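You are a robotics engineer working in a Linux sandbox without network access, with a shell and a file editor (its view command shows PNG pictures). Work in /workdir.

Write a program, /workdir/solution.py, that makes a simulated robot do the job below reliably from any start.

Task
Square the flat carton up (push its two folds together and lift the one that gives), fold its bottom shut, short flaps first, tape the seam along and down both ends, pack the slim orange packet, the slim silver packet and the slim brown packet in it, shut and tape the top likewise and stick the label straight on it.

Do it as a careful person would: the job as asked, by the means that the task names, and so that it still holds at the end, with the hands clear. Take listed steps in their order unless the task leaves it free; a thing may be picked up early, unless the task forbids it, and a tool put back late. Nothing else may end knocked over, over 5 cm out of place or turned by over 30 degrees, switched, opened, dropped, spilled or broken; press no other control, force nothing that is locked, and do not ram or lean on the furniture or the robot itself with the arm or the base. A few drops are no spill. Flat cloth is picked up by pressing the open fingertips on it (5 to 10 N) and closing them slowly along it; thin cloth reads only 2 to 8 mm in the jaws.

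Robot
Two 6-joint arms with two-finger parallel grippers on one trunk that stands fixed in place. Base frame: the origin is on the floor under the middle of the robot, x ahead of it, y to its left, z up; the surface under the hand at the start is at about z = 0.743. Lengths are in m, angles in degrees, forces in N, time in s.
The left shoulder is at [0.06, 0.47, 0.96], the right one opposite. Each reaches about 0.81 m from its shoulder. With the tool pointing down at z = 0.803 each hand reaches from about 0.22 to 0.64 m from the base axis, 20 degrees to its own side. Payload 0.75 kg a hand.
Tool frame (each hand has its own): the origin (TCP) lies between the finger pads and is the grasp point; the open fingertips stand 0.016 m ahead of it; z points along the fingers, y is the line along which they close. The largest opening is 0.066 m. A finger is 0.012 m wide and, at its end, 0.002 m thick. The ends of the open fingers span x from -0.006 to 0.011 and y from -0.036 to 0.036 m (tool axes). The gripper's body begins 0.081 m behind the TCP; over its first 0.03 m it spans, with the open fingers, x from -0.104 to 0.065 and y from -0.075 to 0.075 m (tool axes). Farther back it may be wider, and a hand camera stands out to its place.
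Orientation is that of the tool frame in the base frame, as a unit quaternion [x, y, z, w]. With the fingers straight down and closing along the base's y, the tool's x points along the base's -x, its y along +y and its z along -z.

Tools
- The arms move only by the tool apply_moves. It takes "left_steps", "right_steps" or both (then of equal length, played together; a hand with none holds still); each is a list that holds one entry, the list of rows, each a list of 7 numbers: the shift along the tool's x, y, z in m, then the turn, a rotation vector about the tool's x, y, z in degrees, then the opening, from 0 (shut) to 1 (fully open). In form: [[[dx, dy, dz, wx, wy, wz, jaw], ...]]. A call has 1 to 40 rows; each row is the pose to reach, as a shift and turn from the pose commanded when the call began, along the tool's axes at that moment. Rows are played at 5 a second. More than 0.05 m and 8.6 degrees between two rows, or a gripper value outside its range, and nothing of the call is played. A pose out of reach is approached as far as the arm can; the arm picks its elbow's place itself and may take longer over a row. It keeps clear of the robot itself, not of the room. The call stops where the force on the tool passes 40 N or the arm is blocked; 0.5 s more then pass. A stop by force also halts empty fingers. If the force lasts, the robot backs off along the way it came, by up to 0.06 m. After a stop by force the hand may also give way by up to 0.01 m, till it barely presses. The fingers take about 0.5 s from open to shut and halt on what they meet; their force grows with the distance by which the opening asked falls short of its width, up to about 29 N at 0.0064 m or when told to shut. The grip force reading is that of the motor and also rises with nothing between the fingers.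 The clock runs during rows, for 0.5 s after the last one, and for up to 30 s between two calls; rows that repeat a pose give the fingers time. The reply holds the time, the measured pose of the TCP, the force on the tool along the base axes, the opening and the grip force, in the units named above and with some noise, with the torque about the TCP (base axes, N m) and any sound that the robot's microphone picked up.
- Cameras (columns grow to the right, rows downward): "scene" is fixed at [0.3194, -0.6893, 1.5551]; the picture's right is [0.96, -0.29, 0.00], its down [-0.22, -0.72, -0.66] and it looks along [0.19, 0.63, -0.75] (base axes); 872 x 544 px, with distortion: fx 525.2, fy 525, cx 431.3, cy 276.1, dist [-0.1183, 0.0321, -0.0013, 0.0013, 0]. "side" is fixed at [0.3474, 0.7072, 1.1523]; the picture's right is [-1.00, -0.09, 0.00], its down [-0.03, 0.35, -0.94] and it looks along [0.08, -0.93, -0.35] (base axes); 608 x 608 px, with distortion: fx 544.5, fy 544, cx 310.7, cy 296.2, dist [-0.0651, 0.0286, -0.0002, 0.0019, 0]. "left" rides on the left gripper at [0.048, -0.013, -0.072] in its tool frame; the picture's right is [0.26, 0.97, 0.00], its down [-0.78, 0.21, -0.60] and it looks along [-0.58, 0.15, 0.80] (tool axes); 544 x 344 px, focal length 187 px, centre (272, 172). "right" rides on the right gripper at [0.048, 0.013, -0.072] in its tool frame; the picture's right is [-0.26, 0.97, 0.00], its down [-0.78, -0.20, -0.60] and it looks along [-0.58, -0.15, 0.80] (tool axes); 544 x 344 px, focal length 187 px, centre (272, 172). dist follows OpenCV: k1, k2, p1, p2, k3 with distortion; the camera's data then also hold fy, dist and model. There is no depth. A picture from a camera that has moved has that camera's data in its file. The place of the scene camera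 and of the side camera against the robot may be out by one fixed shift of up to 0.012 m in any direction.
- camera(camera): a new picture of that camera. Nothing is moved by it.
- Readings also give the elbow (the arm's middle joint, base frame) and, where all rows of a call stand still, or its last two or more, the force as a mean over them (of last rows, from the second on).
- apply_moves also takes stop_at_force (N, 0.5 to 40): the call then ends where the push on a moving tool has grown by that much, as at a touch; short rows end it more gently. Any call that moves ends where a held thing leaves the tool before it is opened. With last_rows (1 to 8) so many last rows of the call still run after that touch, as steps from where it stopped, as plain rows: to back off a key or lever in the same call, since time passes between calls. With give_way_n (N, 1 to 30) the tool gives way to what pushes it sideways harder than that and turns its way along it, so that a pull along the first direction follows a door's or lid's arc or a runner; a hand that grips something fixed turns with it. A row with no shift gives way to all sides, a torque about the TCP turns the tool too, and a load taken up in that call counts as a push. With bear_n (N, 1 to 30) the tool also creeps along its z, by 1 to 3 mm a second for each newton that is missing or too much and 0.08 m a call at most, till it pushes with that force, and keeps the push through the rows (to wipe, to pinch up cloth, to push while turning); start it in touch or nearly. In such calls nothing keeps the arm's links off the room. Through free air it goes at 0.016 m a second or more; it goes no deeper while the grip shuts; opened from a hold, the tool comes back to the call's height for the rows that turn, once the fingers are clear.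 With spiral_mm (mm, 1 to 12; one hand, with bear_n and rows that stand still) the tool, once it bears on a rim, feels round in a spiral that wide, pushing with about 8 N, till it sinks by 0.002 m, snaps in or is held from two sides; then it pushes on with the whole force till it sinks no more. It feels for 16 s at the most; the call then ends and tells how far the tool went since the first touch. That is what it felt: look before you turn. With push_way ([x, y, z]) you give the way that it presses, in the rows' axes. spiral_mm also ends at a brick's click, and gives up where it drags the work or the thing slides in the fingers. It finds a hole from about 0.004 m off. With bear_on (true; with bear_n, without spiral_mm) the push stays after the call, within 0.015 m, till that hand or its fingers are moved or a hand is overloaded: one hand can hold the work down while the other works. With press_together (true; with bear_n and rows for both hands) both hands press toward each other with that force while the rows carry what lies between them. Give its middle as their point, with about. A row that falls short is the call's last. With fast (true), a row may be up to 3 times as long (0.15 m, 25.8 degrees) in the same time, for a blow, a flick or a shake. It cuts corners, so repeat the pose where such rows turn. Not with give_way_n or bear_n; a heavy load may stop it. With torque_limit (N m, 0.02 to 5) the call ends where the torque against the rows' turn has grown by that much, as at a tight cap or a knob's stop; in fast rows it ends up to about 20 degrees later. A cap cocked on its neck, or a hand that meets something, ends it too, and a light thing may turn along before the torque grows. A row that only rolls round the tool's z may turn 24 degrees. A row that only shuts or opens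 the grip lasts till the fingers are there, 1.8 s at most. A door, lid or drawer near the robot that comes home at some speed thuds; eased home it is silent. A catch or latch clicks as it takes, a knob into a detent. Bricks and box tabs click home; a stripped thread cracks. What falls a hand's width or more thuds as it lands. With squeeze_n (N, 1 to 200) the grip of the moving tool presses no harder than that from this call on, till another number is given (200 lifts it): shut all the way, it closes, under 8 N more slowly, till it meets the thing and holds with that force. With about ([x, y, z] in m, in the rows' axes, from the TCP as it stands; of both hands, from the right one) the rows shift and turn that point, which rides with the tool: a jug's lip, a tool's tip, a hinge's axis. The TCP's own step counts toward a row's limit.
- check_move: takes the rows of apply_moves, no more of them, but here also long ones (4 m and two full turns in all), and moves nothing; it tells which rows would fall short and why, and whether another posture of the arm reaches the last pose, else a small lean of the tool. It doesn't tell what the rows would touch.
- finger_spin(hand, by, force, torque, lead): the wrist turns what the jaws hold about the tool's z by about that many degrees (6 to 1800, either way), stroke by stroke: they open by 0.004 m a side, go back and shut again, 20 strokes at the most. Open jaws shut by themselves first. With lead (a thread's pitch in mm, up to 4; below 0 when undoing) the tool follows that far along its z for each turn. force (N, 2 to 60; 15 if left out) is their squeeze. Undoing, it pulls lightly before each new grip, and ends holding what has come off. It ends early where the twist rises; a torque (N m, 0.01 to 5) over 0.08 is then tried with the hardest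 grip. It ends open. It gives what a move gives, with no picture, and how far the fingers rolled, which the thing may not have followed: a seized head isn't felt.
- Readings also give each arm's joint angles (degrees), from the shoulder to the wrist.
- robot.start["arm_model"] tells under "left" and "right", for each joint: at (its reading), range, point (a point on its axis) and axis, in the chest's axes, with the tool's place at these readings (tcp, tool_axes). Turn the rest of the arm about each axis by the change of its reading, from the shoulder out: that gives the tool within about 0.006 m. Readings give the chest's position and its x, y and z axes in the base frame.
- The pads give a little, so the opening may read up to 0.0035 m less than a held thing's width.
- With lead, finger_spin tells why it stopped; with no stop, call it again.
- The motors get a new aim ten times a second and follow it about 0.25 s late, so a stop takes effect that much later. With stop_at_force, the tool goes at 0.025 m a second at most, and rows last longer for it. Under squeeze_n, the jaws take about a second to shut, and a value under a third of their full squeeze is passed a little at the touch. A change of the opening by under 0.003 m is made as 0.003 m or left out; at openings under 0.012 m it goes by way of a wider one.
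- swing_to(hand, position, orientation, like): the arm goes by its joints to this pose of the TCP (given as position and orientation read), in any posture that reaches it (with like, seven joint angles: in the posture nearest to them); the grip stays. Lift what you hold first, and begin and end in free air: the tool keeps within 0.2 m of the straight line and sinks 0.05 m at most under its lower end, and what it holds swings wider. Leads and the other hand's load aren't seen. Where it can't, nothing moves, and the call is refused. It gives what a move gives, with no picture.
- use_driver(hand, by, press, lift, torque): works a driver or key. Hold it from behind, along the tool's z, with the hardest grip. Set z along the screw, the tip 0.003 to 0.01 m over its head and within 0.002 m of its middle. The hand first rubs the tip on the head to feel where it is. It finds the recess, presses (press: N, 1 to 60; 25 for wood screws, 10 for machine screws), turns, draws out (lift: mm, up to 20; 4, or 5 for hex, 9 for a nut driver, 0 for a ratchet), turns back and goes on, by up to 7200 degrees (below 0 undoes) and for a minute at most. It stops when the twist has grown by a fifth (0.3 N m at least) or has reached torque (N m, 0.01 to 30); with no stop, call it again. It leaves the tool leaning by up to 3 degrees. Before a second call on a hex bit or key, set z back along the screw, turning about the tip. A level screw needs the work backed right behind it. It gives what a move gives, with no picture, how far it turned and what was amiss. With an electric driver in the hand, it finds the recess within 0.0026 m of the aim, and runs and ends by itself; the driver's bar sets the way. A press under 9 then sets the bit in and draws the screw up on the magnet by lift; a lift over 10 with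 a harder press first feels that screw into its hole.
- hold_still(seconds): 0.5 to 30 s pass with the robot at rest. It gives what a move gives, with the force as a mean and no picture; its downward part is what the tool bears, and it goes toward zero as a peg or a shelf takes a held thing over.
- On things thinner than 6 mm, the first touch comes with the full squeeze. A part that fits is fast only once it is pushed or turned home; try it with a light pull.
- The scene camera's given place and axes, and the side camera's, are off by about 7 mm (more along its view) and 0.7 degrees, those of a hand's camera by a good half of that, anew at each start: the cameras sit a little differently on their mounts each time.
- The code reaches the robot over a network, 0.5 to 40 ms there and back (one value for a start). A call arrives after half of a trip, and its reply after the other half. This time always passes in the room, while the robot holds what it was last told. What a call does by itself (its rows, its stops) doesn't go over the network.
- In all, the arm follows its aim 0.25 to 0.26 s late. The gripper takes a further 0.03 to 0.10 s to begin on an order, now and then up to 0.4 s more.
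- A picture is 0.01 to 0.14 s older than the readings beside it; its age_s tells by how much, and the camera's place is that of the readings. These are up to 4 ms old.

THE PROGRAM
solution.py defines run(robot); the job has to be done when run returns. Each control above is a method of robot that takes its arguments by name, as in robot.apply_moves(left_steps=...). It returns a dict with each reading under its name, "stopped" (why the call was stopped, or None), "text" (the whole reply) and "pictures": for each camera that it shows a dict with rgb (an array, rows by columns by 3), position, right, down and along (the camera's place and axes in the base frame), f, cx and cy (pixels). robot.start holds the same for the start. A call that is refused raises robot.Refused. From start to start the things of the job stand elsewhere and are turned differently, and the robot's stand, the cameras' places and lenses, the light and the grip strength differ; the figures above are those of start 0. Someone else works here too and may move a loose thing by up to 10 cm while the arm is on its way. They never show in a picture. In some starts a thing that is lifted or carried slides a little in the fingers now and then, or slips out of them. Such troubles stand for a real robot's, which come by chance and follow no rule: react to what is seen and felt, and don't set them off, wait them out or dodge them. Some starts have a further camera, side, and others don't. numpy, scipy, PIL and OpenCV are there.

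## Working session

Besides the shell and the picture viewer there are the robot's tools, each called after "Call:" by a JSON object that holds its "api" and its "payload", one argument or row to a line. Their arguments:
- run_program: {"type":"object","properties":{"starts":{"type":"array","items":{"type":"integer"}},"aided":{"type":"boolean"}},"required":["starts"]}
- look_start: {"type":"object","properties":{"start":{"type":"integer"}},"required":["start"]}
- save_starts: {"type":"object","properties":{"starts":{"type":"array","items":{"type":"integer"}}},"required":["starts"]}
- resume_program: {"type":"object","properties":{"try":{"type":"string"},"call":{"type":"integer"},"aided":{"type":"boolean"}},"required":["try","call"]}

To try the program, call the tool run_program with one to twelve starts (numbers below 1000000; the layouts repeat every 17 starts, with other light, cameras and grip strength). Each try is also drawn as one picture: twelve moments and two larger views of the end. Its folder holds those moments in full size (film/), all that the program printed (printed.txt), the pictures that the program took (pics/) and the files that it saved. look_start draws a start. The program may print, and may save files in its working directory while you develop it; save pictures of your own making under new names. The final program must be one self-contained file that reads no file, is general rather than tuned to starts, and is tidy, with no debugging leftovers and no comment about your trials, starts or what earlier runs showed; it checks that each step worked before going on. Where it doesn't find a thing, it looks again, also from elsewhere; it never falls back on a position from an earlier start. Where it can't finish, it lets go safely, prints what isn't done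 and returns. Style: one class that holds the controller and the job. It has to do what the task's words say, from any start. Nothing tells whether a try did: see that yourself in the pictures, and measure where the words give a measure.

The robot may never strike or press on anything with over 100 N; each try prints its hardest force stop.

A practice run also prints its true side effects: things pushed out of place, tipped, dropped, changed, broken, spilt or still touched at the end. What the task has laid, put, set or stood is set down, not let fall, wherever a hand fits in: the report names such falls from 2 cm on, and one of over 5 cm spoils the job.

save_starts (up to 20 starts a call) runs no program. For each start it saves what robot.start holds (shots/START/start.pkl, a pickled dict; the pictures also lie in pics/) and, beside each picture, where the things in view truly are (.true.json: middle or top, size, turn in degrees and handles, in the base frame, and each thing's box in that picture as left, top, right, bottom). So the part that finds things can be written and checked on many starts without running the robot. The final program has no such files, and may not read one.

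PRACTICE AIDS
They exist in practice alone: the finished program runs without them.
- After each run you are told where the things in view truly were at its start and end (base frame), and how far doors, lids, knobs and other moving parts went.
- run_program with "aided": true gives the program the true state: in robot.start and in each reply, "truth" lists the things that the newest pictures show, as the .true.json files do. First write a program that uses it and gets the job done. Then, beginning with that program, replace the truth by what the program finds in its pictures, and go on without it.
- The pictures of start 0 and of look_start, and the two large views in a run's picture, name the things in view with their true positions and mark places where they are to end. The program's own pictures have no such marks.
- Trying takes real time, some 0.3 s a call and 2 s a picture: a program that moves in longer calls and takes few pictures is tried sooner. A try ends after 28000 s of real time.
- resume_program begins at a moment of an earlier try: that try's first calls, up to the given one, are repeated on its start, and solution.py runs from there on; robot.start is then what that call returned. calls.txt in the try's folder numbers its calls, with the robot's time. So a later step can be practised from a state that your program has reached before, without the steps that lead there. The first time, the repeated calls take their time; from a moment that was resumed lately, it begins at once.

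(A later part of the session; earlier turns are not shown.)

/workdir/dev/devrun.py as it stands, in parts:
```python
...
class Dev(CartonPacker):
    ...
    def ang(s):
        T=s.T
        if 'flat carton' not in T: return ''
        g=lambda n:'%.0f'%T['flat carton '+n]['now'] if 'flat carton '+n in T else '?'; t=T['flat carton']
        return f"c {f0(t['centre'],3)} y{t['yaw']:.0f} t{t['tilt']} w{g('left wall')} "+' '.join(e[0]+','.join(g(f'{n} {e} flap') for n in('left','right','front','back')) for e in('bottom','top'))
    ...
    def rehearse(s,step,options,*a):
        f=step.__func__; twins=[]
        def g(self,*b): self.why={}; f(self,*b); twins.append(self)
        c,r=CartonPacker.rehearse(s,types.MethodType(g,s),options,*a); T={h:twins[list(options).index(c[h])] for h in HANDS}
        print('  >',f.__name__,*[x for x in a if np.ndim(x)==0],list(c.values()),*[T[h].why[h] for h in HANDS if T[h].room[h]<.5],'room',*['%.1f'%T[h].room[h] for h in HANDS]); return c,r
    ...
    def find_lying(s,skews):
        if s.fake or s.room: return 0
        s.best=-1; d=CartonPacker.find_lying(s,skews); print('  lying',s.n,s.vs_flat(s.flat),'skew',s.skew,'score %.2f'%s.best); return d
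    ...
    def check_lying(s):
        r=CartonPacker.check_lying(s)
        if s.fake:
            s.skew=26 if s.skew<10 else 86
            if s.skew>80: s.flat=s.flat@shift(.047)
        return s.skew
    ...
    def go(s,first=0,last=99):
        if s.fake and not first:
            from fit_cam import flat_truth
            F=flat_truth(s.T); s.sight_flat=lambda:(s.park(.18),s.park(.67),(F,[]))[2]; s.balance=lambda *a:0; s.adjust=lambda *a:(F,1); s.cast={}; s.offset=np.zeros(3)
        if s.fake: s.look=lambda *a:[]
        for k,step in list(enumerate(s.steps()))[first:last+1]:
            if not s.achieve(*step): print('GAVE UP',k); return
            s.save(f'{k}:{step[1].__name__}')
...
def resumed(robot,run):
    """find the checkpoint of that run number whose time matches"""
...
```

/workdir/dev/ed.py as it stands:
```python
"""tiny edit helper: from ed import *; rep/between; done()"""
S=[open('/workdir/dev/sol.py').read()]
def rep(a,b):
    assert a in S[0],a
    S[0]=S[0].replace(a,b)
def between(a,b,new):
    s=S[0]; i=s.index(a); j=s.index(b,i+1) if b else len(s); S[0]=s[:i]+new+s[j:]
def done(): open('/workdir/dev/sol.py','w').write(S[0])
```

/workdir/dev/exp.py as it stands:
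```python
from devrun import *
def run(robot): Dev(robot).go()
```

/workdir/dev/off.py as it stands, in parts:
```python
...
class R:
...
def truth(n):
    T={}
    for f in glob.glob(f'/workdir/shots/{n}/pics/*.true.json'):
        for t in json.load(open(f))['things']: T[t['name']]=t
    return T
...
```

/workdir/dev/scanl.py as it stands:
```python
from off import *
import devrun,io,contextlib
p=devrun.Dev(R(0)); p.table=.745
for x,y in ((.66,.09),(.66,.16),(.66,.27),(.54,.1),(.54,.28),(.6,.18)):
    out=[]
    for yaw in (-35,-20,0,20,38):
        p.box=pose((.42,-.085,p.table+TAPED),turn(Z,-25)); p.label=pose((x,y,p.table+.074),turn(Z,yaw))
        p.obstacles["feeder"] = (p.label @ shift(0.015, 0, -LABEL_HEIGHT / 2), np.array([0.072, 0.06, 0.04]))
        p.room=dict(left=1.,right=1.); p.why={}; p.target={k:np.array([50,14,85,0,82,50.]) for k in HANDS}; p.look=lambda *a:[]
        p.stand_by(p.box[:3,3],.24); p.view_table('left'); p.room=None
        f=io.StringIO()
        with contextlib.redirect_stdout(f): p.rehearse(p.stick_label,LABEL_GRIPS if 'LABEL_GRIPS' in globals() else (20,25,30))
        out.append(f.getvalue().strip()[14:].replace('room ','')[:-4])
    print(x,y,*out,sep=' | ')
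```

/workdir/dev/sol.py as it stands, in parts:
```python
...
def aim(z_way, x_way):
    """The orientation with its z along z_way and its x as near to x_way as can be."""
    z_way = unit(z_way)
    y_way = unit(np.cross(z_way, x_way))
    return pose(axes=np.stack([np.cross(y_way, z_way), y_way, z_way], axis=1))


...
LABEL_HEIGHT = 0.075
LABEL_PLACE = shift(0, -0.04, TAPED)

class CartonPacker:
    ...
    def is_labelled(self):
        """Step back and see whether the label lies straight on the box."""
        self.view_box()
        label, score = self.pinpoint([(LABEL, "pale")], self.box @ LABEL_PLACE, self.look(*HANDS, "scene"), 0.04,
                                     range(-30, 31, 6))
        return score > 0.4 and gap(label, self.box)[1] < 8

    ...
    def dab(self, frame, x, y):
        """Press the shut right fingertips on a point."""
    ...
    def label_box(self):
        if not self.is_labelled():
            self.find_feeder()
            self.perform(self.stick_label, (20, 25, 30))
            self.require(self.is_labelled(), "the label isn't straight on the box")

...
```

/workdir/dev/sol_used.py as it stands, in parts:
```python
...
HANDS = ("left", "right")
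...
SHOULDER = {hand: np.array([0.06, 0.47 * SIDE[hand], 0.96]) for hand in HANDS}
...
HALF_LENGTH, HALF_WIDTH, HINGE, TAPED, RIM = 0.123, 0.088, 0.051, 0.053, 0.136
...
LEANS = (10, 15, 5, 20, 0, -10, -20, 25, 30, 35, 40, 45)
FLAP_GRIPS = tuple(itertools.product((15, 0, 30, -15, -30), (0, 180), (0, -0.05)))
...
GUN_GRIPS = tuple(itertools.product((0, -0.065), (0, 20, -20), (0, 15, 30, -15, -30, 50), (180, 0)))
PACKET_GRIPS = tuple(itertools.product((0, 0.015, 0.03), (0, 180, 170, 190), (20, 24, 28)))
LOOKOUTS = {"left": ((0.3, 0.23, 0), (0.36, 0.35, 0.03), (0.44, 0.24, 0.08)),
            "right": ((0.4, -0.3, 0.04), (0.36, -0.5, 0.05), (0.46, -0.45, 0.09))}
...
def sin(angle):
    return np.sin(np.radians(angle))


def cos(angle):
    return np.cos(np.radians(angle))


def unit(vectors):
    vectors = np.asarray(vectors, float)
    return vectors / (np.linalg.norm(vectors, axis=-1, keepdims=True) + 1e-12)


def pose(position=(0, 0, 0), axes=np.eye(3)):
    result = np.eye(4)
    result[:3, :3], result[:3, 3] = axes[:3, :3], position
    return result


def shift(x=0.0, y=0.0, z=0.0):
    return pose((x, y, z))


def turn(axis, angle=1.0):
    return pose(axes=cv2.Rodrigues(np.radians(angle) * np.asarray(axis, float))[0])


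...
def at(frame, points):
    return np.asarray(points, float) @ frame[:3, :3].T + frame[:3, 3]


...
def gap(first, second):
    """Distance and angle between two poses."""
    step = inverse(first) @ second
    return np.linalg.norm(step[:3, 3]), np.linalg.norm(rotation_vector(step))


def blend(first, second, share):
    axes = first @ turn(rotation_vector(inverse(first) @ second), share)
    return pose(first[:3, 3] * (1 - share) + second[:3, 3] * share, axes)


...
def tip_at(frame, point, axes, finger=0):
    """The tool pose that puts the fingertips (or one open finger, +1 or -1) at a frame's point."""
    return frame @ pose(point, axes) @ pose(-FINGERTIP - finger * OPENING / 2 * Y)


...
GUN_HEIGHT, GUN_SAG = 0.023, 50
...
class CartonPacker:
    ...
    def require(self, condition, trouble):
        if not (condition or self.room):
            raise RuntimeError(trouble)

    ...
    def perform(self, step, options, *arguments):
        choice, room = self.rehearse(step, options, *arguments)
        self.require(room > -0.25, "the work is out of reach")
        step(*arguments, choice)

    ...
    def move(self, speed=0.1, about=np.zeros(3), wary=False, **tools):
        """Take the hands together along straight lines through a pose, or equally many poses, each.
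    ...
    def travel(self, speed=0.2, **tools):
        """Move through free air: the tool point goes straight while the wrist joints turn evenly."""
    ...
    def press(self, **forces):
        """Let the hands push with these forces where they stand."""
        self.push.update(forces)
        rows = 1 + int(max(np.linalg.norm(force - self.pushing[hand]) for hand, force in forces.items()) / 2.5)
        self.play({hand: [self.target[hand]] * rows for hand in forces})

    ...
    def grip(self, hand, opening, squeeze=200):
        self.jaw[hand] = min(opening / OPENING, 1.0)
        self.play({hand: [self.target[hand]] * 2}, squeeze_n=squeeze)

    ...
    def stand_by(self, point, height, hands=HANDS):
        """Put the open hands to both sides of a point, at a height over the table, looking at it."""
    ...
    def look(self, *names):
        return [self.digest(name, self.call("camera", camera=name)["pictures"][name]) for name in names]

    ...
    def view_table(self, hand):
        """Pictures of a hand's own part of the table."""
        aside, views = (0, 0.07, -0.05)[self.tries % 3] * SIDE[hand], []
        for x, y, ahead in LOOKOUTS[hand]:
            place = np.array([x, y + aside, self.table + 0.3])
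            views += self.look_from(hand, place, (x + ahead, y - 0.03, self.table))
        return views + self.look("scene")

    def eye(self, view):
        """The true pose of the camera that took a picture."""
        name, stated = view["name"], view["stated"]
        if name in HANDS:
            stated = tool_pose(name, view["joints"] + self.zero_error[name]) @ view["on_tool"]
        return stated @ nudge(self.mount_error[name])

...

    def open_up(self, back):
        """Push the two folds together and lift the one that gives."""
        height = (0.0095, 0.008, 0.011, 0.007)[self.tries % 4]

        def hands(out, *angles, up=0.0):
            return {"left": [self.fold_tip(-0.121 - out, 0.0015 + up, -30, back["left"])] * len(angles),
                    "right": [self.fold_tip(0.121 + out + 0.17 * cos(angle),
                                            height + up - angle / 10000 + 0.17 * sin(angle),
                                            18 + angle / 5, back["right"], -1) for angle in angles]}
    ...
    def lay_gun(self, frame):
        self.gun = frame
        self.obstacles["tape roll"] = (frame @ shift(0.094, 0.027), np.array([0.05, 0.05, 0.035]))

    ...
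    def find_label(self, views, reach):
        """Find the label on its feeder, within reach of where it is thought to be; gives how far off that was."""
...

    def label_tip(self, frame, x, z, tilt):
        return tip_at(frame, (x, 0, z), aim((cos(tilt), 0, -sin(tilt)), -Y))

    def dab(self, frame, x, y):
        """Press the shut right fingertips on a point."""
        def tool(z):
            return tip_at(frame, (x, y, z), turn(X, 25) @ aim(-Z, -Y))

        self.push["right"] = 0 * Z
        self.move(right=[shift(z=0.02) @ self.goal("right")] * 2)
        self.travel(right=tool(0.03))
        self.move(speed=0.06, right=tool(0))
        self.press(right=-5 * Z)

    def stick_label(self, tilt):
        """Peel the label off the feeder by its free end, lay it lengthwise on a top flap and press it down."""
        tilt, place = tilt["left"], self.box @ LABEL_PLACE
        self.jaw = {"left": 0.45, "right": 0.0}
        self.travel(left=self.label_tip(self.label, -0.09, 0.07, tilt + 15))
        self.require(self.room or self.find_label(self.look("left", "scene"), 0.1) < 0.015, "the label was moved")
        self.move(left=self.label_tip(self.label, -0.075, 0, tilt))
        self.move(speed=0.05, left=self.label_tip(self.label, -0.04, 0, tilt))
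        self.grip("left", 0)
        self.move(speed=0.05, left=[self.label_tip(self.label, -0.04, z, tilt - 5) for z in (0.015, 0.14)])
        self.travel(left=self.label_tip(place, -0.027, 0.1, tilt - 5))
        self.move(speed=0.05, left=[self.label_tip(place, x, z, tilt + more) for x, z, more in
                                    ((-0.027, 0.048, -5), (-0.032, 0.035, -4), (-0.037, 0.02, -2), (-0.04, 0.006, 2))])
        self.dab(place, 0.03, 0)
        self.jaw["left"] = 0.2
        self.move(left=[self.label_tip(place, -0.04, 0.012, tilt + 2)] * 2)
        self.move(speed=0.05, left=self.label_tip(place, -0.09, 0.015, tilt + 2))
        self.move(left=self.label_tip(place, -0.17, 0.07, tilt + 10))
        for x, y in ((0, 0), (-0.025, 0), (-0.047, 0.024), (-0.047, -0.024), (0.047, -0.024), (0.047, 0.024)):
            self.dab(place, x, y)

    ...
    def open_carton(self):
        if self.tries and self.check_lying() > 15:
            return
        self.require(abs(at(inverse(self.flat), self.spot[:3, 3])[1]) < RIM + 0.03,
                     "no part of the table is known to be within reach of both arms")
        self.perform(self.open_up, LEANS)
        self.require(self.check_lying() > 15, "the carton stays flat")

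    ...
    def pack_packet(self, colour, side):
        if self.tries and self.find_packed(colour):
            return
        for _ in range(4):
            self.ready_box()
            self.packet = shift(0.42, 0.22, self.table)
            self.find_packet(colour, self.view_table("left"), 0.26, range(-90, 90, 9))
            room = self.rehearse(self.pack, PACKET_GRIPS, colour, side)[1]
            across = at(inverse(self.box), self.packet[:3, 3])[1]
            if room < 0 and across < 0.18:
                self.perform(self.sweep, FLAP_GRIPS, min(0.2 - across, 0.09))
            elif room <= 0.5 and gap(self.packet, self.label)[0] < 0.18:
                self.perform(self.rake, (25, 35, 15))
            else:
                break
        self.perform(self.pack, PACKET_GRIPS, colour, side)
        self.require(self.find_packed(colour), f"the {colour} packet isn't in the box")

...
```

```bash
cd /workdir/dev; cat > e1.py <<'EOF'
from ed import *
rep('''LOOKOUTS = {''','''LABEL_GRIPS = tuple(itertools.product((0, -10, 10, -20, 20, -30, 30, -40), (20, 25, 30)))
LOOKOUTS = {''')
between('    def label_tip(self','    def dab(self','')
between('    def stick_label(self','        for x, y in ((0, 0), (-0.025','''    def stick_label(self, grip):
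        """Peel the label off the feeder by its free end, lay it lengthwise on a top flap and press it down.

        A grip is the hand's angle to the label's length, and its tilt.
        """
        (skew, tilt), place = grip["left"], self.box @ LABEL_PLACE

        def pinch(frame, x, z, more=0):
            return tip_at(frame, (x, 0, z), turn(Y, tilt + more) @ turn(Z, skew) @ aim(X, -Y))

        self.jaw = {"left": 0.45, "right": 0.0}
        self.travel(left=pinch(self.label, -0.09, 0.07, 15))
        self.require(self.room or self.find_label(self.look("left", "scene"), 0.1) < 0.015, "the label was moved")
        self.move(left=pinch(self.label, -0.075, 0))
        self.move(speed=0.05, left=pinch(self.label, -0.04, 0))
        self.grip("left", 0)
        self.move(speed=0.05, left=[pinch(self.label, -0.04, z, -5) for z in (0.015, 0.14)])
        self.travel(left=pinch(place, -0.027, 0.1, -5))
        self.move(speed=0.05, left=[pinch(place, *stage) for stage in
                                    ((-0.027, 0.048, -5), (-0.032, 0.035, -4), (-0.037, 0.02, -2), (-0.04, 0.006, 2))])
        self.dab(place, 0.03, 0)
        self.jaw["left"] = 0.2
        self.move(left=[pinch(place, -0.04, 0.012, 2)] * 2)
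        self.move(speed=0.05, left=pinch(place, -0.09, 0.015, 2))
        self.move(left=pinch(place, -0.17, 0.07, 10))
''')
done()
EOF
./py e1.py; sed -i "s/out.append(f.getvalue().strip()\[14:\].replace('room ','')\[:-4\])/out.append(f.getvalue().strip()[14:].replace('room ','').replace(', (0, 20)','')[:-4])/" scanl.py; cd /tmp; /workdir/dev/py /workdir/dev/scanl.py
```

```text
0.66 | 0.09 | [(-20, 20)] 1.0 | [(-20, 20)] 0.6 | [(-20, 20)] 0.9 | [(-20, 20)] 1.0 | [(-40, 30)] 0.5
0.66 | 0.16 | [(-10, 25)] 1.0 | [(-20, 20)] 1.0 | [(-10, 20)] 0.9 | [(-20, 20)] 1.0 | [(-20, 20)] 1.0
0.66 | 0.27 | [(-10, 25)] 1.0 | [(-20, 20)] 1.0 | [(0, 20)] 0.9 | [(-10, 25)] 1.0 | [(-10, 25)] 1.0
0.54 | 0.1 | [(-20, 20)] 1.0 | [(0, 20)] 0.9 | [(-10, 25)] 1.0 | [(-10, 25)] 1.0 | [(-10, 25)] 1.0
0.54 | 0.28 | [(-10, 25)] 1.0 | [(-20, 20)] 1.0 | [(0, 20)] 0.9 | [(-10, 25)] 1.0 | [(-10, 25)] 1.0
0.6 | 0.18 | [(-10, 25)] 1.0 | [(-20, 20)] 0.9 | [(-10, 25)] 1.0 | [(-10, 25)] 1.0 | [(-10, 25)] 1.0
```

```bash
cd /workdir/dev; sed -i 's/^LABEL_PLACE = shift(0, -0.04, TAPED)/LABEL_PLACE = shift(-0.025, -0.04, TAPED)/; s/self.perform(self.stick_label, (20, 25, 30))/self.perform(self.stick_label, LABEL_GRIPS)/' sol.py; cd /tmp; /workdir/dev/py /workdir/dev/scanl.py; cd /workdir/dev; grep -h "14:return_gun" ../runs/082_start{51,47,44}/out.txt | cut -c1-30; cat > res.py <<'EOF'
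from devrun import *
def run(robot):
    s,k=resumed(robot,'082'); s.go(k)
EOF
cp res.py exp.py
```

```text
0.66 | 0.09 | [(-20, 25)] 1.0 | [(-20, 20)] 0.6 | [(-20, 20)] 0.8 | [(-20, 20)] 0.8 | [(-30, 20)] 0.5
0.66 | 0.16 | [(-20, 25)] 1.0 | [(-20, 20)] 0.8 | [(-20, 20)] 0.6 | [(-20, 25)] 1.0 | [(-20, 25)] 1.0
0.66 | 0.27 | [(-20, 25)] 1.0 | [(-20, 25)] 1.0 | [(-30, 20)] 0.5 | [(-20, 25)] 1.0 | [(-20, 25)] 1.0
0.54 | 0.1 | [(-20, 25)] 1.0 | [(0, 25)] 0.8 | [(-20, 25)] 1.0 | [(-20, 25)] 1.0 | [(-20, 25)] 1.0
0.54 | 0.28 | [(-20, 25)] 1.0 | [(-20, 25)] 1.0 | [(-10, 25)] 0.9 | [(-20, 25)] 1.0 | [(-20, 25)] 1.0
0.6 | 0.18 | [(-20, 25)] 1.0 | [(-20, 25)] 0.9 | [(-10, 25)] 0.9 | [(-20, 25)] 1.0 | [(-20, 25)] 1.0
CK 698 14:return_gun t 1147.6 
CK 737 14:return_gun t 1189.8 
CK 685 14:return_gun t 1134.6 
```

Call:
{"api": "resume_program", "payload": {
  "try": "082_start51",
  "call": 698,
  "aided": true
}}

```text
start 51: the program ran to its end; ended at 1232 s after 67 calls; force stops 0; side effects: none; picture: runs/083_start51/film.png
truly, at the start (base frame, m): flat carton middle [0.492, -0.134, 0.747], turned -95.0 degrees; slim orange packet middle [0.389, 0.081, 0.756], turned -105.0 degrees; flat carton inside top [0.447, -0.13, 0.833], turned -95.0 degrees; slim silver packet middle [0.479, 0.113, 0.756], turned -95.0 degrees; slim brown packet middle [0.564, 0.106, 0.756], turned -97.0 degrees; label middle [0.655, 0.112, 0.82], turned -95.0 degrees; flat carton left bottom flap middle [0.405, -0.091, 0.753], turned to 0.0 degrees (shut 90.0, open 0.0); flat carton front bottom flap middle [0.398, -0.125, 0.747], turned to 0.0 degrees (shut 90.0, open 0.0); flat carton left wall middle [0.495, -0.099, 0.753], turned to 2.0 degrees (shut 90.0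, open 0.0); flat carton back bottom flap middle [0.383, -0.295, 0.756], turned to 0.0 degrees (shut 90.0, open 0.0); flat carton right bottom flap middle [0.383, -0.33, 0.75], turned to -0.0 degrees (shut 90.0, open 0.0); flat carton back wall middle [0.476, -0.303, 0.756], turned to 178.0 degrees (shut 90.0, open 0.0); label feeder middle [0.68, 0.11, 0.782], turned -95.0 degrees; flat carton left top flap middle [0.584, -0.107, 0.753], turned to 0.0 degrees (shut 90.0, open 0.0); flat carton front top flap middle [0.585, -0.142, 0.747], turned to 0.0 degrees (shut 90.0, open 0.0); flat carton right wall middle [0.473, -0.338, 0.75], turned to 2.0 degrees (shut 90.0, open 0.0)
truly, at the end (base frame, m): flat carton middle [0.454, -0.012, 0.797], turned -26.0 degrees; slim orange packet middle [0.469, -0.053, 0.763], turned -25.0 degrees; flat carton inside top [0.416, -0.09, 0.753], turned -26.0 degrees; slim silver packet middle [0.384, -0.137, 0.763], turned -25.0 degrees; slim brown packet middle [0.419, -0.09, 0.763], turned -26.0 degrees; label middle [0.378, -0.11, 0.85], turned -116.0 degrees; flat carton back wall middle [0.377, -0.168, 0.797], turned to 90.1 degrees (shut 90.0, open 0.0); flat carton back top flap middle [0.396, -0.129, 0.848], turned to 90.2 degrees (shut 90.0, open 0.0); flat carton left top flap middle [0.345, -0.055, 0.844], turned to 89.9 degrees (shut 90.0, open 0.0); flat carton front top flap middle [0.435, -0.051, 0.848], turned to 90.2 degrees (shut 90.0, open 0.0); flat carton left wall middle [0.306, -0.036, 0.797], turned to 89.9 degrees (shut 90.0, open 0.0); flat carton right top flap middle [0.486, -0.125, 0.844], turned to 89.9 degrees (shut 90.0, open 0.0); flat carton back bottom flap middle [0.396, -0.129, 0.747], turned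 to 90.0 degrees (shut 90.0, open 0.0); flat carton right wall middle [0.525, -0.144, 0.797], turned to 89.9 degrees (shut 90.0, open 0.0); red tape gun middle [0.468, -0.56, 0.774], turned 5.0 degrees; flat carton left bottom flap middle [0.345, -0.055, 0.75], turned to 89.7 degrees (shut 90.0, open 0.0)
truly, parts that move: flat carton left bottom flap turns from 90 (shut) to 0 (open) degrees: 0 at the start, 0 to 149.4 on the way, 89.7 at the end; flat carton front bottom flap turns from 90 (shut) to 0 (open) degrees: 0 at the start, 0 to 90.3 on the way, 90 at the end; flat carton left wall turns from 90 (shut) to 0 (open) degrees: 2 at the start, 2 to 135 on the way, 89.9 at the end; flat carton back bottom flap turns from 90 (shut) to 0 (open) degrees: 0 at the start, -1.4 to 90.3 on the way, 90 at the end; flat carton right bottom flap turns from 90 (shut) to 0 (open) degrees: -0 at the start, -0 to 148.5 on the way, 89.7 at the end; flat carton back wall turns from 90 (shut) to 0 (open) degrees: 178 at the start, 45 to 178 on the way, 90.1 at the end; flat carton left top flap turns from 90 (shut) to 0 (open) degrees: 0 at the start, 0 to 142.8 on the way, 89.9 at the end; flat carton front top flap turns from 90 (shut) to 0 (open) degrees: 0 at the start, -0.2 to 90.3 on the way, 90.2 at the end
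```

Call:
{"api": "resume_program", "payload": {
  "try": "082_start47",
  "call": 737,
  "aided": true
}}

```text
start 47: the program ran to its end; ended at 1271 s after 67 calls; force stops 0; side effects: none; picture: runs/084_start47/film.png
truly, at the start (base frame, m): flat carton middle [0.467, -0.079, 0.733], turned -74.0 degrees; slim orange packet middle [0.31, 0.198, 0.743], turned -93.0 degrees; flat carton inside top [0.424, -0.091, 0.82], turned -74.0 degrees; slim silver packet middle [0.403, 0.145, 0.743], turned -92.0 degrees; slim brown packet middle [0.494, 0.213, 0.743], turned -88.0 degrees; label middle [0.63, 0.18, 0.807], turned -56.0 degrees; flat carton left bottom flap middle [0.371, -0.069, 0.74], turned to 0.0 degrees (shut 90.0, open 0.0); flat carton front bottom flap middle [0.377, -0.104, 0.733], turned to 0.0 degrees (shut 90.0, open 0.0); flat carton left wall middle [0.458, -0.045, 0.74], turned to 2.0 degrees (shut 90.0, open 0.0); flat carton back bottom flap middle [0.422, -0.268, 0.743], turned to 0.0 degrees (shut 90.0, open 0.0); flat carton left top flap middle [0.544, -0.021, 0.74], turned to 0.0 degrees (shut 90.0, open 0.0); flat carton front top flap middle [0.557, -0.054, 0.733], turned to 0.0 degrees (shut 90.0, open 0.0); flat carton right bottom flap middle [0.435, -0.301, 0.736], turned to -0.0 degrees (shut 90.0, open 0.0); flat carton back wall middle [0.512, -0.243, 0.743], turned to 178.0 degrees (shut 90.0, open 0.0); label feeder middle [0.651, 0.194, 0.769], turned -56.0 degrees; flat carton right wall middle [0.522, -0.277, 0.736], turned to 2.0 degrees (shut 90.0, open 0.0)
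truly, at the end (base frame, m): flat carton middle [0.452, -0.002, 0.784], turned -25.0 degrees; slim orange packet middle [0.448, -0.032, 0.75], turned -25.0 degrees; flat carton inside top [0.416, -0.081, 0.739], turned -25.0 degrees; slim silver packet middle [0.399, -0.137, 0.75], turned -25.0 degrees; slim brown packet middle [0.41, -0.078, 0.75], turned -24.0 degrees; label middle [0.379, -0.109, 0.837], turned -114.0 degrees; flat carton back wall middle [0.382, -0.161, 0.784], turned to 91.1 degrees (shut 90.0, open 0.0); flat carton back top flap middle [0.4, -0.122, 0.835], turned to 90.2 degrees (shut 90.0, open 0.0); flat carton left top flap middle [0.346, -0.048, 0.831], turned to 90.0 degrees (shut 90.0, open 0.0); flat carton front top flap middle [0.434, -0.041, 0.835], turned to 90.2 degrees (shut 90.0, open 0.0); flat carton left wall middle [0.306, -0.031, 0.784], turned to 88.9 degrees (shut 90.0, open 0.0); flat carton right top flap middle [0.488, -0.115, 0.831], turned to 90.0 degrees (shut 90.0, open 0.0); flat carton left bottom flap middle [0.346, -0.048, 0.737], turned to 89.7 degrees (shut 90.0, open 0.0); flat carton back bottom flap middle [0.4, -0.122, 0.733], turned to 90.0 degrees (shut 90.0, open 0.0); flat carton right wall middle [0.528, -0.133, 0.784], turned to 88.9 degrees (shut 90.0, open 0.0); flat carton front bottom flap middle [0.434, -0.041, 0.733], turned to 90.0 degrees (shut 90.0, open 0.0)
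truly, parts that move: flat carton left bottom flap turns from 90 (shut) to 0 (open) degrees: 0 at the start, 0 to 150.7 on the way, 89.7 at the end; flat carton front bottom flap turns from 90 (shut) to 0 (open) degrees: 0 at the start, 0 to 90.4 on the way, 90 at the end; flat carton left wall turns from 90 (shut) to 0 (open) degrees: 2 at the start, 2 to 135 on the way, 88.9 at the end; flat carton back bottom flap turns from 90 (shut) to 0 (open) degrees: 0 at the start, -1.6 to 90.4 on the way, 90 at the end; flat carton left top flap turns from 90 (shut) to 0 (open) degrees: 0 at the start, 0 to 142.8 on the way, 90 at the end; flat carton front top flap turns from 90 (shut) to 0 (open) degrees: 0 at the start, -0.6 to 90.3 on the way, 90.2 at the end; flat carton right bottom flap turns from 90 (shut) to 0 (open) degrees: -0 at the start, -0 to 149.1 on the way, 89.7 at the end; flat carton back wall turns from 90 (shut) to 0 (open) degrees: 178 at the start, 45 to 178 on the way, 91.1 at the end
```

```bash
cd /workdir/dev; cut -c1-150 ../runs/083_start51/out.txt ../runs/084_start47/out.txt; grep -h "stick_label" ../runs/083_start51/log.txt ../runs/084_start47/log.txt | cut -c1-70
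```

```text
  box 703 moved 0 err 0,-1 -0.0 score 0.89 at 0.426,-0.087 -26
  labelled 706 False score -0.03 true 125,284,22 21
  label 716 err -3,-0 0.8 score 0.67
  > stick_label [(-10, 20), (0, 20)] room 0.8 1.0
  label 719 err -2,-1 0.0 score 1.00
  box 762 moved 3 err -0,-1 0.1 score 0.80 at 0.424,-0.089 -26
  labelled 765 True score 0.65 true -25,-35,52 0
CK 765 15:label_box t 1231.5 c 0.454,-0.012,0.797 y-26 t90 w90 b90,90,90,90 t90,90,90,90
  box 742 moved 0 err 1,-1 -0.0 score 0.79 at 0.428,-0.080 -24
  labelled 745 False score -0.06 true 86,323,23 58
  label 755 err -0,1 -0.4 score 0.71
  > stick_label [(-20, 25), (0, 20)] room 1.0 1.0
  label 758 err -1,-1 -0.4 score 0.87
  box 801 moved 3 err 2,-2 0.7 score 0.70 at 0.425,-0.081 -24
  labelled 804 True score 0.60 true -21,-41,53 1
CK 804 15:label_box t 1270.7 c 0.452,-0.002,0.784 y-25 t90 w89 b90,90,90,90 t90,90,90,90
717 stick_label:1414 travel | l e 1,-1,1 F -2,1,1 w30 | c 0.456,-0.011
718 stick_label:1415 look left
719 stick_label:1415 look scene
720 stick_label:1416 move | l e 2,1,-1 F -1,2,3 w30 | c 0.456,-0.011,0
721 stick_label:1417 move | l e -1,-2,1 F -3,2,1 w30 | c 0.456,-0.011,
722 stick_label:1418 grip | l e 1,-3,6 F -9,5,7 w0 | c 0.456,-0.011,0.
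723 stick_label:1419 move | l e -1,-0,-1 F 0,1,-2 w0 | c 0.456,-0.011,
724 stick_label:1420 travel | l e -1,-0,3 F -0,3,1 w0 | c 0.456,-0.011
725 stick_label:1421 move | l e 1,1,1 F 1,4,1 w0 | c 0.456,-0.010,0.79
730 stick_label:1425 move | l e 2,1,1 F -1,-1,-2 w13 | c 0.456,-0.010,
731 stick_label:1426 move | l e 1,1,-2 F 0,-4,-1 w13 | c 0.456,-0.010,
732 stick_label:1427 move | l e -1,1,-3 F 0,-4,-2 w13 | c 0.456,-0.010
756 stick_label:1414 travel | l e 1,2,1 F -2,3,1 w30 | c 0.455,-0.001,
757 stick_label:1415 look left
758 stick_label:1415 look scene
759 stick_label:1416 move | l e 1,1,2 F -2,3,2 w30 | c 0.455,-0.001,0.
760 stick_label:1417 move | l e 1,0,3 F -2,2,2 w30 | c 0.455,-0.001,0.
761 stick_label:1418 grip | l e 3,0,7 F -7,4,8 w0 | c 0.455,-0.001,0.7
762 stick_label:1419 move | l e 1,1,-2 F -1,-0,-2 w0 | c 0.455,-0.001,
763 stick_label:1420 travel | l e -1,1,-1 F -2,3,0 w0 | c 0.455,-0.001
764 stick_label:1421 move | l e -0,-2,2 F -1,2,1 w0 | c 0.455,-0.001,0
769 stick_label:1425 move | l e 1,-2,0 F 1,-1,-3 w13 | c 0.455,-0.001,
770 stick_label:1426 move | l e 0,0,-1 F 1,-4,-2 w13 | c 0.455,-0.001,
771 stick_label:1427 move | l e 1,1,1 F 1,-3,-2 w13 | c 0.455,-0.001,0
```

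Call:
{"api": "save_starts", "payload": {
  "starts": [1000,1001,1002,1003,1004,1005,1006,1007,1008,1009,1010,1011,1012,1013,1014,1015,1016,1017,1034,1051]
}}

```text
shots/1000: start.pkl, pics/000_scene.true.json, pics/000_right.true.json, pics/000_left.true.json, pics/000_side.true.json
shots/1001: start.pkl, pics/000_scene.true.json, pics/000_right.true.json, pics/000_left.true.json, pics/000_side.true.json
shots/1002: start.pkl, pics/000_scene.true.json, pics/000_right.true.json, pics/000_left.true.json, pics/000_side.true.json
shots/1003: start.pkl, pics/000_scene.true.json, pics/000_right.true.json, pics/000_left.true.json, pics/000_side.true.json
shots/1004: start.pkl, pics/000_scene.true.json, pics/000_right.true.json, pics/000_left.true.json, pics/000_side.true.json
shots/1005: start.pkl, pics/000_scene.true.json, pics/000_right.true.json, pics/000_left.true.json, pics/000_side.true.json
shots/1006: start.pkl, pics/000_scene.true.json, pics/000_right.true.json, pics/000_left.true.json, pics/000_side.true.json
shots/1007: start.pkl, pics/000_scene.true.json, pics/000_right.true.json, pics/000_left.true.json, pics/000_side.true.json
shots/1008: start.pkl, pics/000_scene.true.json, pics/000_right.true.json, pics/000_left.true.json, pics/000_side.true.json
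shots/1009: start.pkl, pics/000_scene.true.json, pics/000_right.true.json, pics/000_left.true.json, pics/000_side.true.json
shots/1010: start.pkl, pics/000_scene.true.json, pics/000_right.true.json, pics/000_left.true.json, pics/000_side.true.json
shots/1011: start.pkl, pics/000_scene.true.json, pics/000_right.true.json, pics/000_left.true.json, pics/000_side.true.json
shots/1012: start.pkl, pics/000_scene.true.json, pics/000_right.true.json, pics/000_left.true.json, pics/000_side.true.json
shots/1013: start.pkl, pics/000_scene.true.json, pics/000_right.true.json, pics/000_left.true.json, pics/000_side.true.json
shots/1014: start.pkl, pics/000_scene.true.json, pics/000_right.true.json, pics/000_left.true.json, pics/000_side.true.json
shots/1015: start.pkl, pics/000_scene.true.json, pics/000_right.true.json, pics/000_left.true.json, pics/000_side.true.json
shots/1016: start.pkl, pics/000_scene.true.json, pics/000_right.true.json, pics/000_left.true.json, pics/000_side.true.json
shots/1017: start.pkl, pics/000_scene.true.json, pics/000_right.true.json, pics/000_left.true.json, pics/000_side.true.json
shots/1034: start.pkl, pics/000_scene.true.json, pics/000_right.true.json, pics/000_left.true.json, pics/000_side.true.json
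shots/1051: start.pkl, pics/000_scene.true.json, pics/000_right.true.json, pics/000_left.true.json, pics/000_side.true.json
```

```bash
cd /workdir/dev; sed -i 's/return score > 0.4 and gap(label, self.box)/return score > 0.3 and gap(label, self.box)/' sol.py; cat > stands.py <<'EOF'
from off import *
import os
D={}
for k in sorted(map(int,os.listdir('/workdir/shots'))):
    T=truth(k); D.setdefault(k%17,[]).append((k,*T['flat carton']['centre'][:2],T['flat carton']['yaw']))
for l in sorted(D):
    seen={}
    for k,x,y,a in D[l]: seen.setdefault((round(x,2),round(y,2),a),[]).append(k)
    print(l,*['%.2f,%.2f,%d:%dx(%d)'%(*s,len(v),v[0]) for s,v in seen.items()])
EOF
./py stands.py
```

```text
Traceback (most recent call last):
  File "/workdir/dev/stands.py", line 5, in <module>
    T=truth(k); D.setdefault(k%17,[]).append((k,*T['flat carton']['centre'][:2],T['flat carton']['yaw']))
                                                 ~^^^^^^^^^^^^^^^
KeyError: 'flat carton'
```

```bash
cd /workdir/dev; sed -i "s/    T=truth(k); D/    T=truth(k); T.setdefault('flat carton',dict(centre=[0,0],yaw=0)); D/" stands.py; ./py stands.py
```

```text
0 0.49,-0.13,-95:1x(0) 0.00,0.00,0:1x(1003)
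1 0.48,-0.06,-71:2x(1)
2 0.38,-0.07,-68:2x(2)
3 0.50,-0.10,-105:1x(3) 0.45,-0.10,-105:1x(1006)
4 0.45,-0.02,-66:2x(4)
5 0.46,-0.12,-85:2x(5)
6 0.42,-0.15,-90:2x(6)
7 0.42,0.00,-101:1x(7) 0.47,0.00,-101:1x(1010)
8 0.49,-0.07,-92:2x(8)
9 0.42,-0.06,-77:2x(9)
10 0.41,0.00,-82:1x(10) 0.36,-0.00,-82:1x(1013)
11 0.35,-0.11,-88:1x(11) 0.40,-0.06,-88:1x(1014)
12 0.34,0.00,-61:1x(12) 0.00,0.00,0:1x(1015)
13 0.47,-0.08,-74:2x(13)
14 0.47,0.23,-53:5x(14)
15 0.44,-0.03,-89:2x(15)
16 0.49,-0.12,-95:2x(16)
```

```bash
cd /workdir/dev; ./py - <<'EOF'
from off import *
ims=[cv2.resize(R(k).start['pictures']['scene']['rgb'][:,:,::-1].astype(np.uint8),(320,200),interpolation=cv2.INTER_AREA) for k in list(range(1000,1018))+[1034,1051]]
cv2.imwrite('/workdir/v/m.png',np.vstack([np.hstack(ims[i:i+5]) for i in range(0,20,5)]))
EOF
```

```text
(no output)
```

View /workdir/v/m.png

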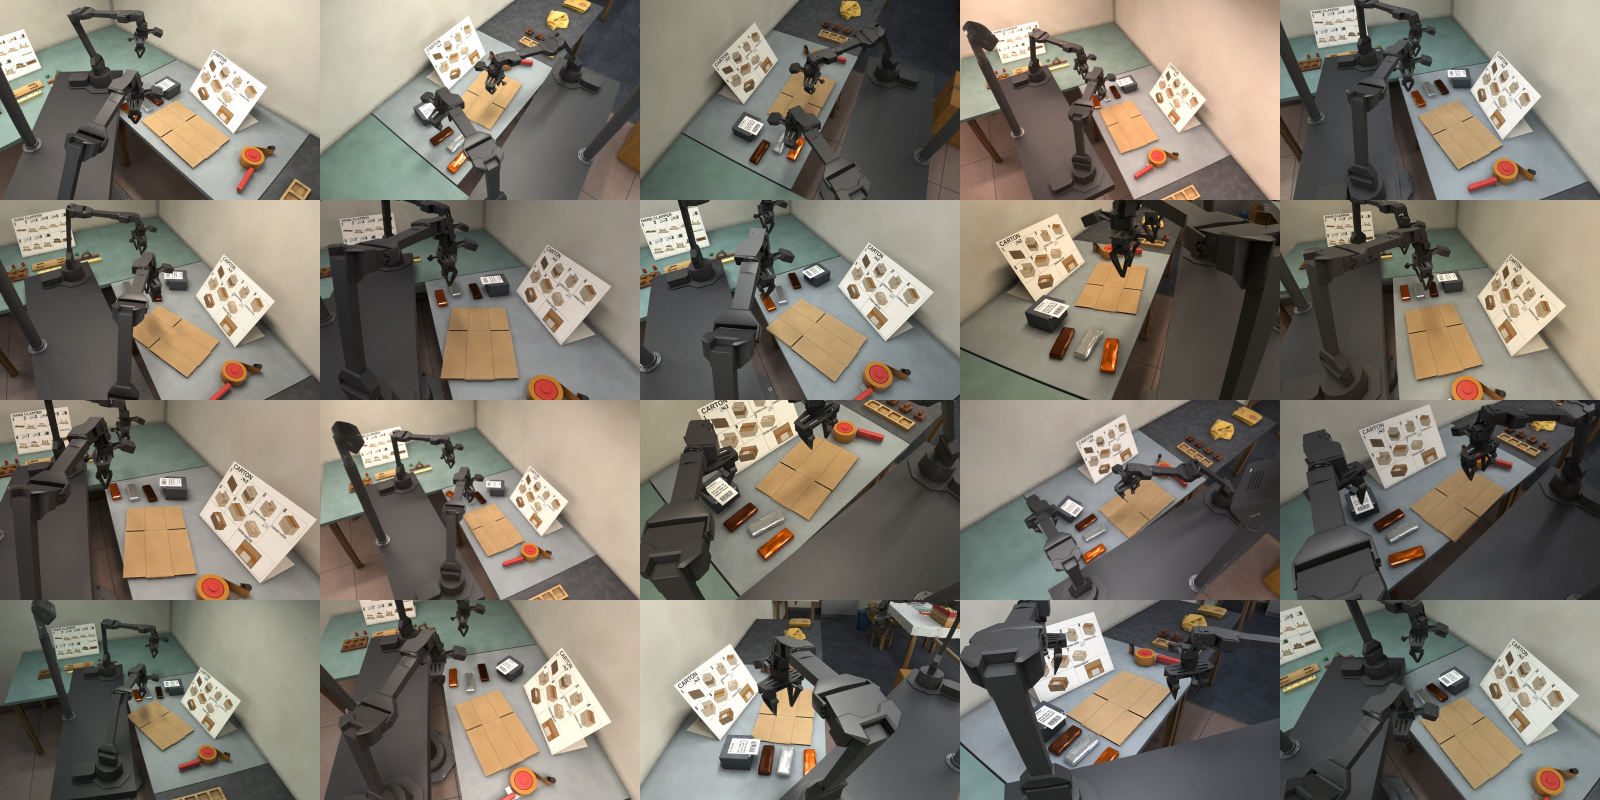

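```bash
cd /workdir/dev; cat > scanm.py <<'EOF'
from off import *
import devrun,io,contextlib,re
p=devrun.Dev(R(0)); p.table=.745; p.look=lambda *a:[]
def prep(f):
    p.room=dict(left=1.,right=1.); p.why={}; p.target={k:np.array([50,14,85,0,82,50.]) for k in HANDS}; f(); p.room=None
def R_(*a):
    f=io.StringIO()
    with contextlib.redirect_stdout(f): r=p.rehearse(*a)[1]
    return '.' if r>=.5 else '%.1f'%max(r,-9)+''.join(re.findall(r' ([lr]@\d+ \w+)',f.getvalue())).replace(' ','')
if sys.argv[1]=='a':
  for x,y in itertools.product((.33,.42,.52),(-.19,-.07,.05)):
    out=[]
    for yaw in (-120,-105,-90,-70,-55):
        p.flat=pose((x,y,p.table),turn(Z,yaw)); p.skew=2; p.spot=pose((np.clip(x,.41,.425),-.08,p.table),turn(Z,-25)); prep(lambda:p.stand_by(at(p.flat,(.06,0,.03)),.25))
        o=R_(p.open_up,LEANS); p.skew=50; o+=' '+R_(p.square_up,LEANS); p.skew=88; p.flat=p.flat@shift(.05); o+=' '+R_(p.stand_up,FLAP_GRIPS); out.append(o)
    print(x,y,*out,sep=' | ',flush=True)
if sys.argv[1]=='b':
  p.gun_ready=pose((0.45,-0.47,p.table+GUN_HEIGHT),turn(Z,55))
  for x,y in itertools.product((.32,.45,.6),(-.64,-.5,-.36)):
    out=[]
    for yaw in (-35,-10,15,40):
        H=pose((x,y,p.table+GUN_HEIGHT),turn(Z,yaw)); prep(lambda:p.view_table('right')); p.lay_gun(H); o=R_(p.slide_gun,GUN_GRIPS,p.gun_ready); p.lay_gun(p.gun_ready); out.append(o+' '+R_(p.slide_gun,GUN_GRIPS,H))
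    print(x,y,*out,sep=' | ',flush=True)
if sys.argv[1]=='c':
  p.box=pose((.42,-.085,p.table+TAPED),turn(Z,-25))
  for x,y in itertools.product((.24,.3,.45,.58),(.14,.25,.36,.45)):
    out=[]
    for yaw in (-90,-60,-30,0,30,60):
        p.packet=pose((x,y,p.table),turn(Z,yaw)); prep(lambda:p.view_table('left')); out.append(R_(p.pack,PACKET_GRIPS,'orange',1))
    print(x,y,*out,sep=' | ',flush=True)
EOF
cd /tmp; (/workdir/dev/py /workdir/dev/scanm.py c > c.txt 2>&1 &) ; /workdir/dev/py /workdir/dev/scanm.py a;  /workdir/dev/py /workdir/dev/scanm.py b; sleep 45; cat c.txt
```

```text
0.33 | -0.19 | -1.9r@856obst -0.2r@888obst . | . . . | . . . | . . . | -1.2l@855obst -1.2l@890obst -1.0r@995obst
0.33 | -0.07 | -1.9r@855obst . . | . . . | . . . | . . . | -1.2l@855obst -1.2l@890obst .
0.33 | 0.05 | -1.9r@856obst . . | . . . | . . . | . . . | -1.2l@855obst -1.2l@890obst .
0.42 | -0.19 | . . . | . . . | . . . | . . . | . . -0.3r@999q5
0.42 | -0.07 | . . . | . . . | . . . | . . . | . . .
0.42 | 0.05 | . . . | . . . | . . . | . . . | . . .
0.52 | -0.19 | -1.3l@860q2 -9.0l@888far . | . 0.2l@893q2 . | . . . | . -1.0l@893q2 . | . -9.0l@893far .
0.52 | -0.07 | . . . | . . . | . . . | . . . | . . .
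0.52 | 0.05 | . -9.0r@899far . | . . . | . . . | . . . | . . .
0.32 | -0.64 | . . | . . | . . | . .
0.32 | -0.5 | . . | . . | . . | . .
0.32 | -0.36 | . . | . . | . . | . .
0.45 | -0.64 | . . | . . | . . | . .
0.45 | -0.5 | . . | . . | . . | . .
0.45 | -0.36 | . . | . . | . . | . .
0.6 | -0.64 | . . | . . | . . | . .
0.6 | -0.5 | . . | . . | . . | . .
0.6 | -0.36 | . . | . . | . . | . .
0.24 | 0.14 | -0.3l@1308obst | 0.1l@1308q6 | 0.4l@1318q3 | . | . | .
0.24 | 0.25 | -0.1l@1308obst | 0.4l@1308q6 | . | . | . | .
0.24 | 0.36 | -0.1l@1308obst | . | -0.1l@1308q6 | . | . | .
0.24 | 0.45 | -0.1l@1308obst | . | . | -0.0l@1308q6 | . | .
0.3 | 0.14 | . | 0.3l@1308q5 | . | . | . | .
0.3 | 0.25 | . | . | . | . | . | .
0.3 | 0.36 | . | . | 0.2l@1308q6 | . | . | .
0.3 | 0.45 | . | . | . | 0.1l@1308q6 | . | .
0.45 | 0.14 | . | . | . | . | . | .
0.45 | 0.25 | . | . | 0.4l@1318q3 | . | . | .
0.45 | 0.36 | . | . | . | . | . | .
0.45 | 0.45 | . | . | . | 0.2l@1308q6 | . | .
0.58 | 0.14 | . | . | . | . | 0.4l@1308obst | -9.0l@1301far
0.58 | 0.25 | . | . | . | . | . | .
0.58 | 0.36 | . | . | . | . | . | .
0.58 | 0.45 | . | . | . | . | . | .
```

```bash
cd /workdir/dev; cat > e1.py <<'EOF'
from ed import *
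rep('''    def open_up(self''','''    def centre_flat(self, leans):
        """Press both hands' fingertips on the flat carton and slide it to where both can work on it."""
        middle = pose((0.43, np.clip(self.flat[1, 3], -0.17, 0.04), self.table), turn(Z, -88))
        y = np.clip(0.43 - self.flat[0, 3], -0.08, 0.08)

        def hands(shares, z):
            tools = {hand: [] for hand in HANDS}
            for share, (hand, x) in itertools.product(shares, (("left", -0.07), ("right", 0.2))):
                point = at(blend(self.flat, middle, share), (x, y, z))
                ahead, lean = unit((point - SHOULDER[hand]) * (1, 1, 0)), np.interp(share, (0, 1), (leans[hand], 20))
                tools[hand].append(tip_at(np.eye(4), point, aim(sin(lean) * ahead - cos(lean) * Z, -ahead)))
            return tools

        self.jaw = {hand: 0.0 for hand in HANDS}
        self.travel(**{hand: tools[0] for hand, tools in hands([0], 0.09).items()})
        self.require(self.find_lying([2]) < 0.03, "the carton was moved")
        self.move(**hands([0], 0.008))
        self.press(left=-6 * Z, right=-6 * Z)
        self.move(speed=0.06, **hands(np.linspace(0, 1, 12), 0.008))
        self.press(left=0 * Z, right=0 * Z)
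        self.flat = middle

    def open_up(self''')
rep('''        self.perform(self.open_up, LEANS)
''','''        if min(self.rehearse(step, LEANS)[1] for step in (self.open_up, self.square_up)) < 0.1:
            self.perform(self.centre_flat, (10, 20, 30, 40))
            self.check_lying()
        self.perform(self.open_up, LEANS)
''')
rep('''            elif room <= 0.5 and gap(self.packet, self.label)[0] < 0.18:
''','''            elif room <= 0.5 and gap(self.packet, self.label)[0] < 0.18 or room < -0.2 and self.packet[0, 3] > 0.4:
''')
done()
EOF
./py e1.py; cat > exp.py <<'EOF'
from devrun import *
def run(robot):
    s=Dev(robot); s.go(0,1); s.perform(s.centre_flat,(10,20,30,40)); s.check_lying(); print(s.ang()); s.go(2)
EOF
cat >> scanm.py <<'EOF'
if sys.argv[1]=='d':
  for x,y in itertools.product((.31,.54),(-.19,-.07,.05)):
    out=[]
    for yaw in (-120,-105,-90,-70,-55):
        p.flat=pose((x,y,p.table),turn(Z,yaw)); p.skew=2; prep(lambda:p.stand_by(at(p.flat,(.06,0,.03)),.25)); out.append(R_(p.centre_flat,(10,20,30,40)))
    print(x,y,*out,sep=' | ',flush=True)
EOF
cd /tmp; /workdir/dev/py /workdir/dev/scanm.py d
```

```text
0.31 | -0.19 | -9.0l@853farr@855q5 | -9.0l@853far | -9.0l@853far | -9.0l@853far | -9.0l@857far
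0.31 | -0.07 | . | . | . | . | .
0.31 | 0.05 | . | . | . | . | .
0.54 | -0.19 | -0.2r@857q5 | -0.2r@857q5 | -0.2r@857q5 | -0.6l@855q2r@857q5 | -9.0l@853farr@857q5
0.54 | -0.07 | 0.2r@857q5 | 0.2r@857q5 | 0.2r@857q5 | 0.2r@857q5 | 0.2r@857q5
0.54 | 0.05 | . | . | . | . | .
```

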